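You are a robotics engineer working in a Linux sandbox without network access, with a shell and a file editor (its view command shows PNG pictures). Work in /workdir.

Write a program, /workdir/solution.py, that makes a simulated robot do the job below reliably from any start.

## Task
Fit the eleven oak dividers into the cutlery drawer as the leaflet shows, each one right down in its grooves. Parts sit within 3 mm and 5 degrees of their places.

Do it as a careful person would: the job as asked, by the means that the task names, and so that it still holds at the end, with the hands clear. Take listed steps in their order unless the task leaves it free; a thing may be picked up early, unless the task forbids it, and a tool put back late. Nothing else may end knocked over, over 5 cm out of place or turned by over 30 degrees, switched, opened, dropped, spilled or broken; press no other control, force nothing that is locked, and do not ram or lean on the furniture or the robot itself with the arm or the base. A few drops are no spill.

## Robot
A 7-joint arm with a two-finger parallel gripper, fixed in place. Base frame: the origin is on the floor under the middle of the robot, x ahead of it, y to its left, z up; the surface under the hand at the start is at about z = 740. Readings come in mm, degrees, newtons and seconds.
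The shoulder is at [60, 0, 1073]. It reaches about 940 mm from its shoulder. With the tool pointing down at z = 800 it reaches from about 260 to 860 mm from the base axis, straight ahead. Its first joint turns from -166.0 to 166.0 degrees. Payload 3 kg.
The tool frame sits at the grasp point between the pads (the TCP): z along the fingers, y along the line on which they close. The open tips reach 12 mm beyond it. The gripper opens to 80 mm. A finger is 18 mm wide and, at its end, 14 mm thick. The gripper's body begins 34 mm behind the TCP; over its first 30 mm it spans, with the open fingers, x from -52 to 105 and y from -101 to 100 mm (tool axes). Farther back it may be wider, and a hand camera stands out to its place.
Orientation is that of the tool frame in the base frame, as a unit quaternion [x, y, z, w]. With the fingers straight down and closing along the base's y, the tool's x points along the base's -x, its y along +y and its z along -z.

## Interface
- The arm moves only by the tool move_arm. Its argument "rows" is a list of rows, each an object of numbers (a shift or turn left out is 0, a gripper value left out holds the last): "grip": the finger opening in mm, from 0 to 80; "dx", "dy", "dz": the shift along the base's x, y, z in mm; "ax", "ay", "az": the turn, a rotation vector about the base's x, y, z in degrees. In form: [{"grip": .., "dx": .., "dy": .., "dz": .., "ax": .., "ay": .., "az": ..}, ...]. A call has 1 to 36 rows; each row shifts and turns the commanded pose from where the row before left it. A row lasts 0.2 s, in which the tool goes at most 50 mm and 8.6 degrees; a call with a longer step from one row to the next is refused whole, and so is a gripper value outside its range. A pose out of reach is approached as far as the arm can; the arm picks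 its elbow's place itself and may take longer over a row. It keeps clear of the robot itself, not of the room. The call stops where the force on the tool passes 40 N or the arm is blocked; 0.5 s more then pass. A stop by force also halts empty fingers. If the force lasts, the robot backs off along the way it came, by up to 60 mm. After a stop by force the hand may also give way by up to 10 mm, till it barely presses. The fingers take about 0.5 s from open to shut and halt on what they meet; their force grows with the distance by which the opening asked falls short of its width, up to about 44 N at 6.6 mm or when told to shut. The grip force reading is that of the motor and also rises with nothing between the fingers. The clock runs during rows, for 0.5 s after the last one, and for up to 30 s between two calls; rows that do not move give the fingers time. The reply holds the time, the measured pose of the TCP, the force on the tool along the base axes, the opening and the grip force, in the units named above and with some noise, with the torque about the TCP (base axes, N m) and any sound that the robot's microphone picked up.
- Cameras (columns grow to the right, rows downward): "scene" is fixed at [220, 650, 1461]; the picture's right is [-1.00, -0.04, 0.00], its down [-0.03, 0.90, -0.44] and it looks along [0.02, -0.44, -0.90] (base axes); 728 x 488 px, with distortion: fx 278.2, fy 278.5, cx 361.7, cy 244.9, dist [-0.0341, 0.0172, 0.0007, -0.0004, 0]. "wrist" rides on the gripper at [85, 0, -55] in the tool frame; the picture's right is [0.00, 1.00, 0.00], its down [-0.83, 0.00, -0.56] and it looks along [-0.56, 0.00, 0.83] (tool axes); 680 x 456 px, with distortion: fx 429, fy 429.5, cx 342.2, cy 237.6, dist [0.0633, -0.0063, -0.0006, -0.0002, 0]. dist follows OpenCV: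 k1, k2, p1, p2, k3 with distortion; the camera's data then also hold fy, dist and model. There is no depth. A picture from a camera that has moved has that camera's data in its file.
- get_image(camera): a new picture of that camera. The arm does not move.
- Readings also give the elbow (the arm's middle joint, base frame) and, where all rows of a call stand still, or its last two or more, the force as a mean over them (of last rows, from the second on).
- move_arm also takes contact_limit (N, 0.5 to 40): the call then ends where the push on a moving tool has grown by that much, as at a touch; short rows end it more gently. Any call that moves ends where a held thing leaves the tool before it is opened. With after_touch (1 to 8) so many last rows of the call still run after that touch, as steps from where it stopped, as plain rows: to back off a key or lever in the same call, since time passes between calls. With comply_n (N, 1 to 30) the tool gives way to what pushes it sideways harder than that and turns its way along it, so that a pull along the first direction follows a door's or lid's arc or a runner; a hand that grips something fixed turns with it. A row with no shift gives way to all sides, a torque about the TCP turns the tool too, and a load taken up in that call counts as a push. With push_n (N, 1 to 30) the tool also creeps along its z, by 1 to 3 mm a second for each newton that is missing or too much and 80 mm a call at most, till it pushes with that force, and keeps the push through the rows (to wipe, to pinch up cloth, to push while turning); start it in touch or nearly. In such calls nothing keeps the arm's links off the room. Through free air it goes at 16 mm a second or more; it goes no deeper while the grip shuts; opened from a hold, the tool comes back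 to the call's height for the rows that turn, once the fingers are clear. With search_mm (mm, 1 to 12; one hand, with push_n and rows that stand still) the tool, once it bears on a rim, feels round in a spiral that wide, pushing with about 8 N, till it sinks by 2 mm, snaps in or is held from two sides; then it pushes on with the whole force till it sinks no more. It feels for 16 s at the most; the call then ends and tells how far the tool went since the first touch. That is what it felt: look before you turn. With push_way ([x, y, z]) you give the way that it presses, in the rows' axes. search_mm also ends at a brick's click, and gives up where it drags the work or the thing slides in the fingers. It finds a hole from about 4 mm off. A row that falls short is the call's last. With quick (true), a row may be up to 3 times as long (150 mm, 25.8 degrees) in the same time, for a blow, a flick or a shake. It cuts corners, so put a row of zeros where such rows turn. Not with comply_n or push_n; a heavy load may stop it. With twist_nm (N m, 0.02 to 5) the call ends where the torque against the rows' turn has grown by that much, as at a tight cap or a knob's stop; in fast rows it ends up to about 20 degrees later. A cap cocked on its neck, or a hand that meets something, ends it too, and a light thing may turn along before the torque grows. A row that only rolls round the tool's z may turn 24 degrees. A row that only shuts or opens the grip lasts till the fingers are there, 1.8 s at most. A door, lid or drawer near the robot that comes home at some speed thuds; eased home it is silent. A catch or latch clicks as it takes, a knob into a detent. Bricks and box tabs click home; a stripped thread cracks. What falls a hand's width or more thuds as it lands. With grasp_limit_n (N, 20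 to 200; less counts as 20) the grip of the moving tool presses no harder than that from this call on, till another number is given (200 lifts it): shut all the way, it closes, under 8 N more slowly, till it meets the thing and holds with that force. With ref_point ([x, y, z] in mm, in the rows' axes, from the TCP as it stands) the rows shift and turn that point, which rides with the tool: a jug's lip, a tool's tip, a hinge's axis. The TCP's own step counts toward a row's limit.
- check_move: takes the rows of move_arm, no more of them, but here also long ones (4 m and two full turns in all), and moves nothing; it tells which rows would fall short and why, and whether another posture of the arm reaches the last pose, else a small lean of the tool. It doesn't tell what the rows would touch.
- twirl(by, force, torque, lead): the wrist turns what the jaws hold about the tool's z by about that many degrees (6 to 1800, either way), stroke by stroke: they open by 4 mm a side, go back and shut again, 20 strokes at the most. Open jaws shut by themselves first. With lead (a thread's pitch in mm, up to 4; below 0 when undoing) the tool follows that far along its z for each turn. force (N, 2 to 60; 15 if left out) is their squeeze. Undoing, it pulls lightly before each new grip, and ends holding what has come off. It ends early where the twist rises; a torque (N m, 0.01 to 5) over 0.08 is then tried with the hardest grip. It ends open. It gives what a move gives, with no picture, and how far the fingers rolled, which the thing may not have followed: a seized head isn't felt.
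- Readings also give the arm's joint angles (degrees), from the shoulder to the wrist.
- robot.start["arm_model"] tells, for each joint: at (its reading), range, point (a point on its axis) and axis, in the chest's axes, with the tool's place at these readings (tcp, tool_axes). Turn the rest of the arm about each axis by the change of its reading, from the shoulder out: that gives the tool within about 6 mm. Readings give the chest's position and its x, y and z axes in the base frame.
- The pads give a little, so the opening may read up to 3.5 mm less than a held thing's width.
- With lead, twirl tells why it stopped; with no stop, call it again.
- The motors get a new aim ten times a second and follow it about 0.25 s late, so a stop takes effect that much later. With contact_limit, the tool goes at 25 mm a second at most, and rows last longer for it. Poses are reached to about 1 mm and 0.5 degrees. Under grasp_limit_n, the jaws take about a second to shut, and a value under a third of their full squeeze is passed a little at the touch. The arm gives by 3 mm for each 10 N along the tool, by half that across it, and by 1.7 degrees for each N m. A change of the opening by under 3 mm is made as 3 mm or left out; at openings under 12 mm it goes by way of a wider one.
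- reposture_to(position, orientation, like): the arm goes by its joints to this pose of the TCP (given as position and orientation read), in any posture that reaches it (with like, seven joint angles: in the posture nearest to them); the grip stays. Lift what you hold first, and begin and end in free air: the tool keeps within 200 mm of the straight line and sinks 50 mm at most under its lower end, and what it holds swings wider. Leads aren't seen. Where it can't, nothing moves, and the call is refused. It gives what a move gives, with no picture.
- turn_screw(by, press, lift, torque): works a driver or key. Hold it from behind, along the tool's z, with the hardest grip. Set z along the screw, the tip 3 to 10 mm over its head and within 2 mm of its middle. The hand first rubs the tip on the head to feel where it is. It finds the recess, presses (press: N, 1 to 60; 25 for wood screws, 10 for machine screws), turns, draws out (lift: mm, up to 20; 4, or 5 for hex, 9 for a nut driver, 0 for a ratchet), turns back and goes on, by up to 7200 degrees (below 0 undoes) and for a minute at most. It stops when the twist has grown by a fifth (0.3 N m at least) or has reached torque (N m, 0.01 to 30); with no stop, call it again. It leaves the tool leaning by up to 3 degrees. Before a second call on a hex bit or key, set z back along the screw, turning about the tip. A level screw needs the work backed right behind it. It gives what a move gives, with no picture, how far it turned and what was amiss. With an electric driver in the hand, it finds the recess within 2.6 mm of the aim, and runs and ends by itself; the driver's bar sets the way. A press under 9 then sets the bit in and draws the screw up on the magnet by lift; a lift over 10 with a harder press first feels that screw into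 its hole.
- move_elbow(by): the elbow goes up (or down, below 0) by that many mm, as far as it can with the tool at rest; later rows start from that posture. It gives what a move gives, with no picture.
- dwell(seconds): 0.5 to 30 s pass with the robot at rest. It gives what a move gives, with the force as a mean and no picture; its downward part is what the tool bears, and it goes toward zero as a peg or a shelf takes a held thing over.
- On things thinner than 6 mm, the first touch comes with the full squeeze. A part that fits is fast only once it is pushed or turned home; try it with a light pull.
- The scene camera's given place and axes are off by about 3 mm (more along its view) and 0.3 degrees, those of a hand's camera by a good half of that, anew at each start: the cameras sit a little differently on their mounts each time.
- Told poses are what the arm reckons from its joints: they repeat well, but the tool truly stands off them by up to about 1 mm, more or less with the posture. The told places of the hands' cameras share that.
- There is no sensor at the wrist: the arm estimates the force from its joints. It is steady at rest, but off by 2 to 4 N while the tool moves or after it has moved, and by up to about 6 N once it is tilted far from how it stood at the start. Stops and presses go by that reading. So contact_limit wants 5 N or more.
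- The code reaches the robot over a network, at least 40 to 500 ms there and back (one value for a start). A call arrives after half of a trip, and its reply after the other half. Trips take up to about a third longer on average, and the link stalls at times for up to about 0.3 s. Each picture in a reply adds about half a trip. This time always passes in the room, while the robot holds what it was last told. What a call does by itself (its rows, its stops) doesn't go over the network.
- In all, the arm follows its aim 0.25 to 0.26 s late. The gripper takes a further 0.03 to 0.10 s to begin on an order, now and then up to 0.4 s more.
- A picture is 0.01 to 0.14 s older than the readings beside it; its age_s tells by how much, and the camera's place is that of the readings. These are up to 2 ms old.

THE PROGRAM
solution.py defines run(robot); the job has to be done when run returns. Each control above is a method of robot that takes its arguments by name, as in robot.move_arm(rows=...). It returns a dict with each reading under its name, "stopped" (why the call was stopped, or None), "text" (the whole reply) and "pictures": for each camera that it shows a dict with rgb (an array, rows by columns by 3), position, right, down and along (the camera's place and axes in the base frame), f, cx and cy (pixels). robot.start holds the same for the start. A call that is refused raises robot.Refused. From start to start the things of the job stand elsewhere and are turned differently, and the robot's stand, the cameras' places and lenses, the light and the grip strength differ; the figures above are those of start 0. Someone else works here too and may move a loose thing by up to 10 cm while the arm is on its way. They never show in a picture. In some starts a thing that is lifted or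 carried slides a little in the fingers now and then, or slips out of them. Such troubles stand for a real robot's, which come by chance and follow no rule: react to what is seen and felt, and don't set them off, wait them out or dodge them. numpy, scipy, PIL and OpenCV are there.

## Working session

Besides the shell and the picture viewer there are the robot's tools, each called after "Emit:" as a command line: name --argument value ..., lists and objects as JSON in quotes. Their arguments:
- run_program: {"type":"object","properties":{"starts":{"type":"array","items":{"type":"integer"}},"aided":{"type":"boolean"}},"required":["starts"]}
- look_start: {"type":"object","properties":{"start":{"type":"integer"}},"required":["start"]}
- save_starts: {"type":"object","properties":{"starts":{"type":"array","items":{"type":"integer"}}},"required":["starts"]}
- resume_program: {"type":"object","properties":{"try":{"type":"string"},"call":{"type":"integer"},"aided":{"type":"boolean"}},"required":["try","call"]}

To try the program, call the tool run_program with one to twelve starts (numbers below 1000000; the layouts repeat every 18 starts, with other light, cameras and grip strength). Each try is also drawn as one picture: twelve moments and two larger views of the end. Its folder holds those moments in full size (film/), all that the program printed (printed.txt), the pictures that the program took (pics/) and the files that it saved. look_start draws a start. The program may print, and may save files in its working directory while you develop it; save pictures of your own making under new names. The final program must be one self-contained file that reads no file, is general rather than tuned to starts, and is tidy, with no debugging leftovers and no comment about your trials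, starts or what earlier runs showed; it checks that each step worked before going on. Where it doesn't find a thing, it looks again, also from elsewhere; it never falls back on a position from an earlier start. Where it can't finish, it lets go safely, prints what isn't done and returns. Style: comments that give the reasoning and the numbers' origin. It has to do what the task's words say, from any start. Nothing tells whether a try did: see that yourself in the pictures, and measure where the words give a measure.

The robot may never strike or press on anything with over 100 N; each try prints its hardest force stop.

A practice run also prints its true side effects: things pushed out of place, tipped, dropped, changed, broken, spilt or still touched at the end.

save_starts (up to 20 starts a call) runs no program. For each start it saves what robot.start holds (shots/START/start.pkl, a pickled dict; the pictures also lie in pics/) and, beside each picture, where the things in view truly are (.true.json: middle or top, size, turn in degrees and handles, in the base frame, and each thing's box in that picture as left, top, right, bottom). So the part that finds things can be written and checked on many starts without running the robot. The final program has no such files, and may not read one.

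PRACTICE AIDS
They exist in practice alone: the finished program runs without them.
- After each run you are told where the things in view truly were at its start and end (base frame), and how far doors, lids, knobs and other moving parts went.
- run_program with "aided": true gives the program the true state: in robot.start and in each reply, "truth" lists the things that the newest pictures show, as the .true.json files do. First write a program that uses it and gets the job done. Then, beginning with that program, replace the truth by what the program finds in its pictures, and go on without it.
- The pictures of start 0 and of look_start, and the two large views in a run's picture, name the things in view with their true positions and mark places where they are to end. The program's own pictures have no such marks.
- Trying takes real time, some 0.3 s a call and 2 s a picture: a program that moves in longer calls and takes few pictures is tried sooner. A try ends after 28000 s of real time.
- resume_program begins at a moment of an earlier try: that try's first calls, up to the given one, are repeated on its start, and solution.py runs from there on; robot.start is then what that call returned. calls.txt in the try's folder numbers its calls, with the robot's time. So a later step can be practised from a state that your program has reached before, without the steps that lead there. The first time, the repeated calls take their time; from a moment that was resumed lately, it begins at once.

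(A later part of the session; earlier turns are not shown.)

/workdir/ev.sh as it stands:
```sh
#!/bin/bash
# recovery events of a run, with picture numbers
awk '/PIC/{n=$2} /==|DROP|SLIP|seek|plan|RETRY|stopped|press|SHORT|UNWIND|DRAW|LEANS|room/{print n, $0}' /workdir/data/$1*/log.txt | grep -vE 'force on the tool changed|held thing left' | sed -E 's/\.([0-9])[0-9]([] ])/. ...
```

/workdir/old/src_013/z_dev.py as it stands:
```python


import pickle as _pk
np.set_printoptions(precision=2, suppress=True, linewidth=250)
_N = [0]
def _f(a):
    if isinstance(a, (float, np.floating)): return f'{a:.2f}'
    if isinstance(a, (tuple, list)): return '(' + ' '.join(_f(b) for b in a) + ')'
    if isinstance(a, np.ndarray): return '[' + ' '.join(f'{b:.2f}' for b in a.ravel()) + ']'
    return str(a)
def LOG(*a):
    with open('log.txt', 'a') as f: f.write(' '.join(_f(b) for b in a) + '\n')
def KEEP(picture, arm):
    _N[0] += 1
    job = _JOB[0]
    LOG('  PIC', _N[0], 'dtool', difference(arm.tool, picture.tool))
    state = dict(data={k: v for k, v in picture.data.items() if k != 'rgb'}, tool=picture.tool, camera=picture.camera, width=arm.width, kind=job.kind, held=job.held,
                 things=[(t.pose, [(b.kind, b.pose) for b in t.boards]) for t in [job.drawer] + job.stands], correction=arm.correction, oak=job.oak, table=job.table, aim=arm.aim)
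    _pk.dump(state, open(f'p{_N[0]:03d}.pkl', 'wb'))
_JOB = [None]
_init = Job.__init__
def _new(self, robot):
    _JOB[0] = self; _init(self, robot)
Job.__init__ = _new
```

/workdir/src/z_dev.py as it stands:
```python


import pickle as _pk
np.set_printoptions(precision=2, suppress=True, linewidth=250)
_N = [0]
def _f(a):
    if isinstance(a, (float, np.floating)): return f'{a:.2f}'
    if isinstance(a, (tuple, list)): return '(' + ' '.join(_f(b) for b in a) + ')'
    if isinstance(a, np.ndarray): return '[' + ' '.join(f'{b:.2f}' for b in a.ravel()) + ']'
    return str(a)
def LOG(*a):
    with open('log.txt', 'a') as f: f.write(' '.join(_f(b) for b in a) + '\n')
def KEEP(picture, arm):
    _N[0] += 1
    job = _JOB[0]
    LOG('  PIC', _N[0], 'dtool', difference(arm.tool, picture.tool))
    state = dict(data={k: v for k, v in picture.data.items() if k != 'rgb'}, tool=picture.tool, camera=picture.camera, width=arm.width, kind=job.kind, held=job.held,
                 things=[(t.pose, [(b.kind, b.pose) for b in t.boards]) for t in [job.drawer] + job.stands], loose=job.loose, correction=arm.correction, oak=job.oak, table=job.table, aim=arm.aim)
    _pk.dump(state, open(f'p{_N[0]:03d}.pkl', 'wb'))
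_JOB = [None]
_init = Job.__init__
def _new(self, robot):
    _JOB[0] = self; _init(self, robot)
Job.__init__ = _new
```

```bash
cd /workdir && ./ev.sh 021_start14 130 | awk '$1>=69' | grep -vE 'UNWIND' | sed 's/False//; s/ rest / /' | head -44
```

```text
70  DROP 5 two-slot divider
70  SLIPPED [-96.7 0.0 126.7 0.0 -0.2 0.2]
75  seek 4 (([-57.3 49.2 -51.4 90.0 -0.3 -177.5] 884 0.8 -5.43) ..
75  plan 50.0  [61.6 11.0 -25.0 90.0 0.0 180.0] tilt 5.9 ([-233.0 93.0 87.0 0.0 0.0 90.0] 90.00)
80  seek 4 (([-57.6 49.5 -50.7 -89.5 0.0 2.7] 934 0.9 -5.58) ..
80  plan 50.0  [-61.6 -11.0 -25.0 90.0 0.0 -0.0] tilt 6.5 ([-233.0 93.0 87.0 0.0 0.0 -90.0] 90.00)
85  seek 4 (([-57.5 49.4 -51.2 -89.5 0.0 2.7] 894 0.8 -5.46) ..
85  plan 50.0  [-61.6 -11.0 -25.0 90.0 0.0 -0.0] tilt 6.4 ([-233.0 93.0 87.0 0.0 0.0 -90.0] 90.00)
90  seek 4 (([-57.7 49.6 -50.9 -89.5 0.1 2.6] 924 0.8 -5.72) ..
90  plan 50.0  [-61.6 -11.0 -25.0 90.0 0.0 -0.0] tilt 6.4 ([-233.0 93.0 87.0 0.0 0.0 -90.0] 90.00)
95  seek 4 (([-57.4 49.6 -50.8 -89.4 0.0 2.6] 892 0.8 -5.40) ..
95  plan 50.0  [-61.6 -11.0 -25.0 90.0 0.0 -0.0] tilt 6.5 ([-233.0 93.0 87.0 0.0 0.0 -90.0] 90.00)
100  seek 4 (([-234.2 94.1 86.7 -0.6 -0.1 -91.1] 859 0.9 -4.70) ..
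100  plan 10.0 True [-15.6 0.0 -4.0 0.0 -0.0 0.0] tilt 0.7 
104  press 0 0.3 True [-0.5 0.8 0.8]
104 == two-slot divider
105  DROP 6 two-slot divider
105  SLIPPED [23.6 -62.2 126.6 -0.2 -0.1 -9.0]
110  seek 4 (([-36.3 -90.5 -23.2 90.0 -20.3 -8.6] 856 0.8 -4.58) ..
110  DRAW (-15.0 -60.0 0)
115  seek 4 (([-36.9 -90.1 -23.2 -90.4 19.9 171.5] 841 0.8 -4.81) ..
115  DRAW (-15.0 -60.0 0)
120  seek 4 (([-36.9 -90.5 -23.5 -90.7 19.7 171.5] 839 0.8 -4.68) ..
120  DRAW (-15.0 -60.0 0)
120   mv 12 e [0.9 -0.1 1.9 0.2 -0.0 -0.1] F [0.3 -0.5 -1.6] M (-0.1 0.0 -0.03) w 0.0 j (67 27 -22 130 23 27 -113) t 1192.9 stoppe
120   SHORT| joints allow a turn about the tool's z of: [270.0, -150.0] | chest position: [-0.0, -0.1, 1072.9] | chest axes: [[1.0
125  seek 4 (([-64.8 -50.9 -51.3 -89.9 0.0 145.2] 891 0.8 -4.50) ..
125  plan 50.0  [51.3 -0.0 -25.0 -90.0 -0.0 180.0] tilt 0.0 ([-233.0 108.0 87.0 0.0 0.0 90.0] 90.00)
130  seek 4 (([-64.9 -50.6 -51.3 -89.9 -0.0 145.1] 927 0.8 -4.70) ..
130  plan 50.0  [51.3 -0.0 -25.0 -90.0 -0.0 180.0] tilt 0.0 ([-233.0 108.0 87.0 0.0 0.0 90.0] 90.00)
135  seek 4 (([-64.6 -51.0 -51.4 -89.9 -0.0 145.2] 945 0.8 -4.24) ..
135  plan 50.0  [51.3 -0.0 -25.0 -90.0 -0.0 180.0] tilt 0.0 ([-233.0 108.0 87.0 0.0 0.0 90.0] 90.00)
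140  seek 4 (([-64.8 -51.0 -51.5 89.9 0.0 -34.9] 925 0.8 -4.27) ..
140  plan 50.0  [-51.3 0.0 -25.0 -90.0 0.0 0.0] tilt 0.0 ([-233.0 108.0 87.0 0.0 0.0 -90.0] 90.00)
145  seek 4 (([-65.1 -50.7 -51.4 -89.9 -0.0 145.1] 930 0.8 -4.73) ..
145  plan 50.0  [51.3 -0.0 -25.0 -90.0 -0.0 180.0] tilt 0.0 ([-233.0 108.0 87.0 0.0 0.0 90.0] 90.00)
145   mv 7 e [0.0 0.0 7.1 0.1 -0.0 -0.0] F [0.0 -1.1 -0.6] M (-0.0 0.0 0.04) w 58.9 j (150 -49 -124 133 -73 41 -22) t 1384.2 stopp
150  seek 4 (([-64.8 -50.8 -51.3 89.8 0.0 -34.8] 932 0.8 -4.46) ..
150  plan 50.0  [-51.3 0.0 -25.0 -90.0 0.0 0.0] tilt 0.1 ([-233.0 108.0 87.0 0.0 0.0 -90.0] 90.00)
155  seek 4 (([-64.9 -50.9 -51.4 -89.9 -0.0 145.1] 933 0.8 -4.39) ..
155  plan 50.0  [51.3 -0.0 -25.0 -90.0 -0.0 180.0] tilt 0.1 ([-233.0 108.0 87.0 0.0 0.0 90.0] 90.00)
160  seek 4 (([-64.8 -50.9 -51.3 -89.9 -0.0 145.1] 924 0.8 -4.48) ..
160  plan 50.0  [51.3 -0.0 -25.0 -90.0 -0.0 180.0] tilt 0.0 ([-233.0 108.0 87.0 0.0 0.0 90.0] 90.00)
165  seek 4 (([-64.8 -51.2 -51.5 -89.9 0.0 145.2] 933 0.8 -4.21) ..
```

```bash
cd /workdir && ./ev.sh 021_start6 260 | tail -6; tail -12 data/021_start6/log.txt | grep '  mv' | cut -c1-150;  ./ev.sh 021_start2 200 | grep -E '^(4[89]|5[0-4]) .*(SHORT|plan)'; grep -B1 SHORT data/021_start2/log.txt | grep -v 'w 0.00' | head -1 | cut -c1-150; ./ev.sh 021_start1 110 | grep -E 'seek|SLIP' | sed -n '2,3p;7,8p;13,30p'
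```

```text
21  UNWIND (15.5 -28.4 0.3 138.2 0.1 70.2 0.00) [0.0 0.0 -0.4 -0.1 -0.0 -0.0] 206.4 None
26  seek 4 (([199.3 -10.9 -20.9 90.1 15.6 90.5] 1298 0.7 -5.80) ..
26  plan 50.0 False [-90.6 10.0 -25.0 -90.0 0.0 25.0] tilt 11.0 rest ([-233.0 -93.0 87.0 0.0 0.0 90.0] 90.00)
30   SHORT| out of reach, approached as far as the arm can: row 13 (row 13: the arm would meet the robot's body; short by 5.0 mm and 2.0 degrees) | joints allow a turn about the tool's z of: [0.0, -170.0] | chest position: [-0.1, -0.0, 1073.0] | chest axes: [[
30  UNWIND (65.3 -28.5 1.7 138.2 0.7 70.3 -0.30) [0.0 -0.1 -0.1 -0.1 -0.2 -0.2] 290.5 None
30   SHORT| out of reach, approached as far as the arm can: row 9 (row 9: the arm would meet the robot's body; short by 8.0 mm and 0.0 degrees) | joints allow a turn about the tool's z of: [0.0, -170.0] | chest position: [-0.1, -0.0, 1073.0] | chest axes: [[1.
  mv 18 e [-0.03 -0.44 0.04 -0.26 0.08 0.09] F [-1.00 0.30 -0.20] M (0.05 -0.19 0.15) w 58.90 j (63 -12 3 131 0 83 0) t 276.00 
  mv 18 e [1.04 -0.26 0.00 -0.01 0.11 -0.40] F [-1.50 3.10 1.50] M (-0.23 -0.35 0.14) w 58.90 j (62 -30 17 156 11 53 60) t 281.10 
  mv 16 e [-3.46 9.48 3.46 -0.68 0.37 -5.22] F [-2.60 0.80 1.80] M (-0.05 -0.42 0.01) w 58.90 j (26 -69 52 174 56 64 -31) t 285.20 
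  mv 9 e [0.41 0.44 -0.20 -0.00 0.00 -0.41] F [-3.30 1.20 0.00] M (-0.11 -0.43 0.09) w 58.90 j (11 -43 45 136 29 78 -26) t 288.00 
  mv 10 e [2.04 5.78 7.56 -0.46 0.44 0.48] F [-2.20 1.30 0.20] M (-0.09 -0.23 0.21) w 58.90 j (23 -71 52 174 58 67 -40) t 293.60 
  mv 1 e [-0.03 0.28 -0.38 0.04 0.23 0.41] F [-1.30 0.10 0.50] M (0.05 -0.24 0.21) w 58.90 j (23 -71 52 174 58 67 -40) t 294.80 
54  plan 50.0 False [60.4 0.0 -25.0 90.0 0.0 180.0] tilt 1.6 rest ([-233.0 -108.0 87.0 0.0 0.0 -90.0] 90.00)
54   SHORT| out of reach, approached as far as the arm can: row 30 (row 30: joint 1 at its end (1 is at the shoulder); short by 6.0 mm and 3.0 degrees) | joints allow a turn about the tool's z of: [17
  mv 35 e [62.70 -15.12 -0.12 9.39 -11.15 28.14] F [-0.40 2.30 -1.00] M (-0.04 0.16 0.17) w 49.50 j (164 -69 -90 105 -44 118 -51) t 600.80 
16  seek 4 (([-114.6 -7.0 -22.8 -92.9 13.8 -113.8] 686 0.7 -5.28) ..
21  seek 4 (([-232.8 -89.5 87.2 -0.3 0.0 91.0] 1113 0.9 -5.26) ..
50  seek 4 (([144.9 7.2 -21.3 89.6 -15.2 87.9] 1050 0.8 -5.26) ..
55  seek 4 (([-232.4 -108.3 87.1 0.3 -0.0 -90.3] 1205 0.9 -5.13) ..
82  SLIPPED [371.6 -43.5 127.1 -0.0 0.1 65.4]
87  seek 4 (([349.0 -24.3 -12.6 4.4 0.0 -122.2] 590 0.6 -0.30) ..
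91  seek 4 (([356.8 -31.9 -19.7 -73.5 0.1 57.5] 452 0.4 -1.81) ..
95  seek 4 (([-177.2 33.2 70.8 12.0 38.9 101.7] 222 0.2 -4.63) ..
99  seek 4 (([-131.7 -48.9 124.4 -131.8 -62.7 38.5] 193 0.3 -63.76) ..
103  seek 4 (([342.1 -35.0 -15.3 161.7 0.0 -122.3] 408 0.4 -2.89) ..
11  SLIPPED [78.6 21.6 124.9 0.0 -0.1 -106.2]
16  seek 4 (([87.8 35.9 -15.4 80.6 14.3 -121.7] 1411 0.8 -5.43) ..
21  seek 4 (([-233.1 91.7 37.1 179.3 -0.0 -89.8] 1119 0.9 -5.15) ..
25  SLIPPED [415.6 -39.4 125.8 -0.2 0.2 -118.4]
30  seek 4 (([419.1 -44.9 -6.0 -0.1 5.9 -130.4] 902 0.8 -5.16) ..
35  seek 4 (([-233.9 38.8 86.5 -0.5 -0.1 -89.8] 1022 0.8 -4.25) ..
42  SLIPPED [24.6 0.1 72.6 9.2 -1.4 -89.9]
47  seek 4 (([34.5 0.5 -4.9 167.9 0.0 89.9] 1398 0.8 -3.89) ..
58  SLIPPED [140.5 8.0 126.6 -0.0 0.0 -89.9]
63  seek 4 (([140.8 4.9 21.9 -0.0 16.0 -90.9] 1219 0.8 -4.71) ..
70  SLIPPED [-96.7 0.0 126.7 0.0 -0.2 0.2]
75  seek 4 (([-57.3 49.2 -51.4 90.0 -0.3 -177.5] 884 0.8 -5.43) ..
```

```bash
cd /workdir && ls && wc -l src/* && cat build.py && ls runs data | head -80
```

```text
ba.py
brief.sh
build.py
cov.py
data
dropper.py
dv.py
ed.py
ev.sh
explore_head.py
lay.py
lg.sh
mkresume.py
mock.py
old
pics
pics.py
rp.py
runs
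sheet.py
shots
solution.py
src
st.py
start0
t.py
t2.py
t3.py
th.py
tr.py
tv.py
v
wall.py
  673 src/a_vision.py
  202 src/b_arm.py
  819 src/c_job.py
   24 src/z_dev.py
 1718 total
import sys,glob
final='final' in sys.argv
out=''
for f in sorted(glob.glob('/workdir/src/[a-y]_*.py')): out+=open(f).read()
if final: out=''.join(l for l in out.splitlines(True) if not l.rstrip().endswith('# DBG'))
else:
    out+=open('/workdir/src/z_dev.py').read()
    for a in sys.argv[1:]: out+=open(a).read()
open('/workdir/solution.py','w').write(out); compile(out,'s','exec')
data:
007_start7
008_start1
008_start11
008_start15
008_start16
008_start8
008_start9
009
011
012
013_start15
013_start3
013_start7
013_start9
014_start15
014_start3
015_start0
015_start10
015_start12
015_start5
019_start0
020_start10
021_start1
021_start14
021_start17
021_start2
021_start6

runs:
002_start9
003_start7
004_start7
005_start7
006_start7
007_start7
008_start1
008_start11
008_start15
008_start16
008_start8
008_start9
009_start7
010_start7
011_start7
012_start7
013_start15
013_start3
013_start7
013_start9
014_start15
014_start3
015_start0
015_start10
015_start12
015_start5
016_start5
017_start12
018_start0
019_start0
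020_start10
021_start1
021_start14
021_start17
021_start2
021_start6
```

```bash
cd /workdir && sed -n 1,420p src/c_job.py
```

```text
# ---------------------------------------------------------------- the job

# The places in the drawer's frame, in the leaflet's order. The liners' grooves face inward.
Place = collections.namedtuple('Place', 'kind pose')
FRONT_BAY = (GROOVED_X - LINER_X) / 2
PLACES = [Place('end liner', pose(x, 0, SEATED, yaw=90 * np.sign(x))) for x in (-LINER_X, LINER_X)]
PLACES += [Place('grooved divider', pose(GROOVED_X, 0, SEATED, yaw=90))]
PLACES += [Place('three-slot divider', pose(x, 0, SEATED, yaw=90)) for x in SLOTTED_X]
PLACES += [Place('two-slot divider', pose((GROOVED_X + LINER_X) / 2, y, SEATED)) for y in (0, *LANES[::2])]
PLACES += [Place('plain divider', pose(FRONT_BAY, y, SEATED)) for y in (0, *LANES[::2])]

OPENING = 20.0           # leaves 3 mm to the board and to its neighbours in the stand
LEAN = 19.0              # a board passes its groove's mouth at a lean of up to 20 degrees

# `board` and `tool` are poses. A grip that is `fit` is one with which the board can be fitted.
Grip = collections.namedtuple('Grip', 'tool held width fit')


def working_grip(kind, pitch):
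    """The tool's pose in the frame of a board that is to be fitted, leant back by `pitch`.

    That far from the end, the camera looks down on the whole end face. A liner is gripped
    higher, because the fingers cannot follow it down beside the drawer's end.
    """
    from_end, depth = 66 - pitch / 2, 2 if kind == 'end liner' else 4
    return pose(from_end - SIZES[kind][0] / 2, 0, -depth, pitch=-pitch) @ DOWN


def ways_up(kind):
    """A board without slots is the same upside down."""
    return [np.eye(4)] + [pose(z=-HEIGHT, pitch=180)] * (kind not in SLOTTED)


class Thing:
    """The drawer or a stand, with the boards that are in it as a list of places."""

    def __init__(self, name, body, boards, height, level):
        self.name, self.body, self.boards, self.height = name, body, boards, height
        self.top = body.only(body.points[:, 2] > level - 0.1)
        self.pose = None
        self.picture = None      # in which it was last found

    def shape(self):
        """The edges of the top faces, which show in any light."""
        return Shape.joined([(TOPS[b.kind], b.pose) for b in self.boards] + [(self.top, np.eye(4))])

    def whole(self):
        return Shape.joined([(BOARDS[b.kind], b.pose) for b in self.boards] + [(self.body, np.eye(4))])


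def stand_of(name, kinds):
    boards = [Place(kind, pose(y=(i - (len(kinds) - 1) / 2) * STAND_PITCH)) for i, kind in enumerate(kinds)]
    body = stand_shape([(board.pose[1, 3], SIZES[board.kind][1]) for board in boards])
    return Thing(name, body, boards, STAND_TOP, COMB_TOP)


class Grooves:
    """The pair of grooves of one place, and the poses of a board on its way into them."""

    def __init__(self, kind, drawer, seat, held, shoulder):
        # The crosswise boards enter at the rim, the lengthwise ones at the top of the crosswise ones.
        self.mouth = drawer @ seat @ pose(z=-SEATED * (kind in CROSSWISE))
        self.at_front = kind == 'end liner' and seat[0, 3] < 0
        # The end under the camera leads. A liner leans inward, the others toward the robot.
        self.end = np.sign(held[0, 0])
        self.side = 1 if kind == 'end liner' else np.sign((inv(self.mouth) @ pose(*shoulder))[1, 3])
        self.length, thickness = SIZES[kind]
        self.corner = np.array([self.end * self.length / 2, self.side * thickness / 2, 0])

    def board(self, along, across, depth, lean=0.0, rise=0.0):
        """The board's pose with its leading low corner at a depth and its other end higher by `rise`.

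        `along` and `across` are how far it is off the middle of its play at the mouth, toward its
        leading end and toward the side to which it leans.
        """
        shift = self.end * along, self.side * (across - depth * np.tan(np.radians(lean))), -depth
        tilt = pose(*self.corner + shift, roll=-self.side * lean, pitch=self.end * np.degrees(rise / self.length))
        return self.mouth @ tilt @ pose(*(0, 0, HEIGHT) - self.corner)

    def depths(self, board):
        """How deep the two ends of a board at this pose are in the grooves."""
        ends = [(end * self.length / 2, 0, -HEIGHT) for end in (self.end, -self.end)]
        return -carry(inv(self.mouth) @ board, ends)[:, 2]


class Job:
    def __init__(self, robot):
        self.arm = Arm(robot)
        self.drawer = Thing('drawer', DRAWER, [], RIM, 0)
        self.stands = [stand_of(name, kinds) for name, kinds in STANDS.items()]
        self.table = TABLE_Z
        self.oak = None          # oakness above which a pixel is oak, in this light
        self.kind = None         # of the board in the fingers
        self.held = None         # its pose in the tool's frame
        self.crease = None       # the row in which the camera sees its crease at that pose
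        self.loose = None        # where a board was last that is neither held nor in a stand or place
        self.overview = []

    # ------------------------------------------------------------ finding things

    def look(self):
        """A picture from which the hand and the held board are left out."""
        picture = self.arm.look()
        if self.kind:
            picture.cover(carry(picture.tool @ self.held, BOARDS[self.kind].points), 12)
        return picture

    def survey(self):
        """Three pictures from high up, which together cover the table within the arm's reach."""
        self.overview = []
        azimuths = sorted((5, 42, 80), reverse=self.arm.azimuth(self.arm.aim) > 42)
        for azimuth in azimuths:
            self.travel(self.arm.perch(azimuth))
            self.overview.append(self.look())

    def outward(self, T, axis):
        """The heading along one of a pose's axes that leads away from the robot."""
        heading = yaw_of(T) + 90 * axis
        return heading + 180 * (abs(wrap(heading - self.arm.azimuth(T))) > 90)

    def viewpoint(self, thing, T):
        if thing is self.drawer:
            return self.arm.viewpoint(T[:3, 3], self.outward(T, 1), 380)
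        return self.arm.viewpoint(T[:3, 3], self.outward(T, 0), 290)

    def candidates(self, thing, picture, centre, half, count):
        """Fits of a thing at the likeliest places in a picture, either way round."""
        shape, is_drawer = thing.shape(), thing is self.drawer
        centre = np.r_[centre[:2], self.table + thing.height]
        found = scan(picture, shape, centre, half, np.arange(0, 180, 1.5 if is_drawer else 2.5),
                     None if is_drawer else self.oak, count)
        fits = [max((fit_flat(picture, shape, T @ pose(yaw=turn)) for turn in (0, 180)),
                    key=lambda fit: fit.hits.sum()) for _, T in found]
        return sorted(fits, key=lambda fit: -fit.hits.sum())

    @staticmethod
    def sound(fit):
        """Whether a fit rests on edges that run both ways, so that it cannot have slid along some."""
        (along, many), (across, some) = fit.support_along(0), fit.support_along(1)
        return min(many, some) >= 6 and min(along, across) > 0.4 and fit.support > 0.5

    def confirm(self, thing, guess):
        """Looks at a place from above and takes the thing's pose from there, if it is there."""
        for _ in range(3):
            self.travel(self.viewpoint(thing, guess))
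            picture = self.look()
            fit = self.candidates(thing, picture, guess[:3, 3], 130, 3)[0]
            LOG(' confirm', thing.name, parts_of(fit.pose), fit.support, fit.support_along(0), fit.support_along(1), fit.count / len(thing.shape().points))  # DBG
            if not self.sound(fit):
                return False
            # Seen askew or off centre, some of it may be out of the picture: look once more.
            shift, turn = gap(self.viewpoint(thing, fit.pose), self.viewpoint(thing, guess))
            if shift < 70 and turn < 20:
                thing.pose, thing.picture = fit.pose, picture
                return True
            guess = fit.pose
        return False

    def find(self, thing):
        """Looks for a thing where it last was, then over the whole table."""
        if thing.pose is not None:
            self.overview = []
            if self.confirm(thing, thing.pose):
                return
        for _ in range(2):
            if not self.overview:
                self.survey()
            fits = []
            for picture in self.overview:
                picture.camera = picture.told @ self.arm.correction
                eye, along = picture.camera[:3, 3], picture.camera[:3, 2]
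                fits += self.candidates(thing, picture, eye + along * (self.table - eye[2]) / along[2], 400, 2)
            fits.sort(key=lambda fit: -fit.hits.sum())
            LOG(' find', thing.name, [(parts_of(f.pose)[[0, 1, 5]], f.hits.sum(), round(f.support, 2)) for f in fits])  # DBG
            for fit in fits[:4]:
                if self.arm.reaches(self.viewpoint(thing, fit.pose)) and self.confirm(thing, fit.pose):
                    return
            self.overview = []
        raise Trouble(f'the {thing.name} was not found')

    def follow(self, thing, picture):
        """Refines a thing's pose in a picture. False if it is no longer where it was."""
        fit = fit_flat(picture, thing.shape(), raised(thing.pose, self.table + thing.height))
        LOG(' follow', thing.name, fit.x, 'err', fit.error, 'sup', fit.support, fit.support_along(0), fit.support_along(1))  # DBG
        if self.sound(fit):
            thing.pose = fit.pose
        return self.sound(fit)

    def look_round(self, point, heading):
        """Pictures of a point from the right, from steeply above, from the left and from in front."""
        pictures = []
        for turn, distance, pitch in ((55, 335, 0), (0, 360, -22), (-55, 335, 0), (0, 320, 11)):
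            tools = [self.arm.viewpoint(point, heading + share * turn, distance + back, p)
                     for back in (0, 60, 120) for share in (1, 0.6) for p in range(pitch, 23, 11)]
            tools = [tool for tool in tools if self.arm.reaches(tool)
                     and self.off_leaflet(carry(tool, hand_points(self.arm.width)))]
            if tools:
                self.travel(tools[0])
                pictures.append(self.look())
        return pictures

    def calibrate(self):
        """Finds how the camera truly sits, from pictures of the drawer from four sides."""
        for _ in range(3):
            self.find(self.drawer)
            guess = self.drawer.pose
            pictures = [self.drawer.picture] + self.look_round(guess[:3, 3], self.outward(guess, 1))

            def parts(x):
                return pose(*x[:6]), guess @ pose(*x[6:9], yaw=x[9])

            def poses(x):
                correction, drawer = parts(x)
                return [inv(picture.told @ correction) @ drawer for picture in pictures]

            fit = Fit([(picture, DRAWER) for picture in pictures], poses,
                      (3, 3, 3, 0.4, 0.4, 0.4, 10, 10, 2, 2), (9, 7, 5, 4, 3, 2, 2))
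            self.arm.correction, self.drawer.pose = parts(fit.x)
            for picture in pictures:
                picture.camera = picture.told @ self.arm.correction
            singles = [fit_flat(picture, DRAWER, self.drawer.pose) for picture in pictures]
            LOG('calib', fit.x, fit.error, fit.support, [(s.x, round(s.support, 2)) for s in singles])  # DBG
            # The pictures only agree if nobody has moved the drawer in between.
            if all(self.sound(single) and np.abs(single.x).max() < 1 for single in singles):
                self.table = self.drawer.pose[2, 3] - RIM
                rim = [(x, y, 0) for x in range(-200, 200, 10) for y in (-116, 116)]
                uv = pictures[0].project(carry(self.drawer.pose, rim))
                self.oak = np.median(oakness(sample(pictures[0].rgb, uv[pictures[0].sees(uv)]))) + 0.2
                return
            self.arm.correction = np.eye(4)
        raise Trouble('the pictures of the drawer do not agree')

    # ------------------------------------------------------------ keeping clear

    def robot_side(self):
        """On which side of the drawer the robot stands, as the sign of the drawer's y."""
        return np.sign(carry(inv(self.drawer.pose), self.arm.shoulder)[1])

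    def gauge(self, things):
        """A function that tells the least distance of points from these things and from the table."""
        solids = [(inv(thing.pose), thing.shape().boxes) for thing in things]

        def clearance(points):
            least = points[:, 2].min() - self.table
            for into, boxes in solids:
                inner = carry(into, points)
                near = distances(inner, np.array([(boxes[:, 0].min(0), boxes[:, 1].max(0))])) < 30
                least = min(least, distances(inner[near], boxes).min(initial=30))
            return least

        return clearance

    def off_leaflet(self, points):
        """Whether points keep out of the space behind the drawer in which the leaflet stands.

        Its foot is 2 cm or more behind the drawer. It is 265 mm high and leans back by 1 in 2.
        """
        x, y, z = carry(inv(self.drawer.pose), points).T
        return not ((np.abs(x) < 270) & (z + RIM < 275) & (-self.robot_side() * y > 141 + (z + RIM) / 2)).any()

    def height_for(self, target):
        """At which hand and board pass 3 cm above the front panel and what may be on it."""
        points = hand_points(self.arm.width)
        if self.kind:
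            points = np.concatenate([points, carry(self.held, BOARDS[self.kind].points[::5])])
        highest = self.table + RIM + FRONT[1][2] + HEIGHT * (self.loose is not None and not self.kind)
        for height in np.arange(CRUISE, CRUISE + 200, 10):
            swept = np.concatenate([carry(T, points) for T in self.arm.route(target, height)])
            if swept[:, 2].min() > highest + 30 and (self.loose is None or self.off_leaflet(swept)):
                break
        return height

    def travel(self, target):
        """Swings over to a pose. If the arm falls short, it tries again from its plainest posture."""
        # The elbow wanders sideways while the hand is tilted, and the third joint tells how far.
        wound = abs(self.arm.joints[2]) > 60 and tilt_of(target) < 25 and not self.kind
        if wound or not self.arm.swing(target, self.height_for(target)):
            self.arm.unwind()
            if not self.arm.swing(target, self.height_for(target)):
                raise Trouble('the arm was stopped on its way')

    # ------------------------------------------------------------ using the fingertips

    def touch(self, tool):
        """Comes down with shut fingers until they press with 10 N, to 7 mm below a pose at most."""
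        arm, above = self.arm, pose(z=62) @ tool
        shift, turn = gap(arm.aim, above)
        if shift > 120 or turn > 45 or not arm.reaches(tool):
            self.travel(above)
        arm.move(raised(arm.aim, above[2, 3]), step=10)
        if arm.width > 1:
            arm.grip(0)
        arm.move(above, step=15)
        return not (arm.move(pose(z=5) @ tool, step=5, contact_limit=12)
                    and arm.move(pose(z=-7) @ tool, step=1, contact_limit=10))

    def drag(self, tool, shift):
        """Draws a board along under the fingertips, which grip it better than the table does."""
        arm = self.arm
        if self.touch(tool):
            arm.move(pose(*shift) @ arm.aim, step=8, push_n=8)
            arm.aim = arm.tool
        arm.move(pose(z=30) @ arm.aim, step=10)

    # ------------------------------------------------------------ taking a board from its stand

    def grasp(self, kind, board):
        """The tool's pose for a board in a stand, leant back only as far as the reach demands."""
        board = pose(*board[:3, 3], yaw=self.outward(board, 0))
        tools = [board @ working_grip(kind, pitch) for pitch in range(0, 21, 5)]
        return next((tool for tool in tools if self.arm.reaches(tool)), tools[-1])

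    def seize(self, tool, width):
        """Goes the last 4 cm along the fingers and shuts them. True if they hold that width."""
        arm, opening = self.arm, self.arm.width
        if arm.move(tool @ pose(z=-40), tool @ pose(z=-24), step=25):
            if not arm.move(tool, step=4, contact_limit=10):
                arm.move(arm.tool @ pose(z=-1))
            if gap(arm.tool, tool)[0] < 4:
                arm.grip(0)
                # The pads give, so the opening reads about 0.5 mm under the width.
                if abs(arm.width + 0.5 - width) < 0.9 + 0.03 * width:
                    return True
                arm.grip(opening)
        arm.move(arm.aim @ pose(z=-30), step=8)
        return False

    def in_slot(self, picture, stand, place):
        """The fit of a board in its stand, and by how much its top leans over to the stand's +y."""
        # The slots are so wide that a board can tip over by 12 degrees and stay like that.
        leans = [place.pose @ pose(0, 9.4 * side, 0, roll=-12 * side) for side in (0, 1, -1)]
        fits = [fit_flat(picture, TOPS[place.kind], stand.pose @ T) for T in leans]
        fit = fits[0] if fits[0].support > 0.8 else max(fits, key=lambda fit: fit.support)
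        LOG(' board', place.kind, fit.x, [f.support for f in fits])  # DBG
        return fit, (inv(stand.pose @ place.pose) @ fit.pose)[1, 3]

    def take_hold(self, stand, place):
        """Looks at a board in its stand and grips it. False if that did not work out."""
        arm, kind = self.arm, place.kind
        board = stand.pose @ place.pose
        # Aimed 30 mm short of the middle, the picture takes in both ends.
        self.travel(arm.aimed(raised(self.grasp(kind, board), CRUISE),
                              carry(pose(*board[:3, 3], yaw=self.outward(board, 0)), (-30, 0, 0))))
        if abs(arm.width - OPENING) > 1:
            arm.grip(OPENING)
        picture = self.look()
        if not self.follow(stand, picture):
            self.find(stand)
            return False
        # A board that leans, or a neighbour that leans toward it, leaves no room for a finger.
        for other in stand.boards:
            apart = other.pose[1, 3] - place.pose[1, 3]
            if abs(apart) < 1.5 * STAND_PITCH:
                fit, lean = self.in_slot(picture, stand, other)
                if fit.support > 0.5 and abs(lean) > 5 and lean * apart <= 0:
                    LOG(' LEANS', other.kind, lean)  # DBG
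                    self.drag(pose(z=TIP + 4) @ self.grasp(other.kind, fit.pose), -lean * stand.pose[:3, 1])
                    return False
        fit, _ = self.in_slot(picture, stand, place)
        if fit.support < 0.6 or not self.seize(self.grasp(kind, fit.pose), SIZES[kind][1]):
            return False
        # The pads bring the board into their middle plane.
        x, _, z, _, pitch, _ = parts_of(inv(fit.pose) @ arm.tool @ DOWN)
        turned = 180 * (abs(yaw_of(inv(fit.pose) @ arm.tool @ DOWN)) > 90)
        self.held = inv(pose(x, 0, z, pitch=pitch, yaw=turned) @ DOWN)
        LOG(' prior', parts_of(inv(fit.pose) @ arm.tool @ DOWN))  # DBG
        return True

    def make_room(self, stand, place):
        """Slides a stand away from the drawer where the hand would meet the drawer's front."""
        away = stand.pose[:3, 1] * -np.sign((inv(stand.pose) @ self.drawer.pose)[1, 3])
        clearance = self.gauge([self.drawer])

        def shortfall(board):
            hand = carry(self.grasp(board.kind, stand.pose @ board.pose), hand_points(OPENING))
            return next(s for s in range(200) if clearance(hand + away * s) > 4)

        needed = shortfall(place)
        if not needed:
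            return True
        LOG(' room', needed)  # DBG
        handles = [board for board in stand.boards if not shortfall(board)]
        if not handles:
            raise Trouble(f'the {stand.name} is too close to the drawer')
        if self.take_hold(stand, min(handles, key=lambda board: abs(board.pose[1, 3]))):
            shift = pose(*away * (needed + 3))
            self.arm.load = 0.0
            self.arm.move(shift @ self.arm.aim, step=4, contact_limit=15)
            self.arm.grip(OPENING)
            stand.pose = shift @ stand.pose
        return False

    def pick(self, kind):
        """Lifts a board of this kind from its stand; one that is not found there counts as loose."""
        stand = next(stand for stand in self.stands if any(b.kind == kind for b in stand.boards))
        for _ in range(8):
            # The nearest to the drawer first, while others are left by which to slide the stand.
            place = min((board for board in stand.boards if board.kind == kind),
                        key=lambda board: gap(stand.pose @ board.pose, self.drawer.pose)[0])
            if self.make_room(stand, place) and self.take_hold(stand, place):
                self.kind = kind
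                break
        else:
            self.loose = stand.pose @ place.pose
        stand.boards = [board for board in stand.boards if board is not place]
        if self.kind:
            self.lift()

    # ------------------------------------------------------------ taking a loose board

    def seek(self, kind):
        """The pose of the loose board: it is sought where it last was, then all along the table."""
        things = [self.drawer] + self.stands
        self.find(self.drawer)
        spots = [self.loose @ pose(z=-HEIGHT / 2)] * 2 + [self.drawer.pose @ pose(x) for x in (-300, 0, 300)]
        found = []
        for spot, turn in zip(spots, (0, 25, 0, -20, 0)):
            spot = raised(spot, min(spot[2, 3], self.table + 50))
            pictures = self.look_round(spot[:3, 3], self.arm.azimuth(spot) + turn)
```

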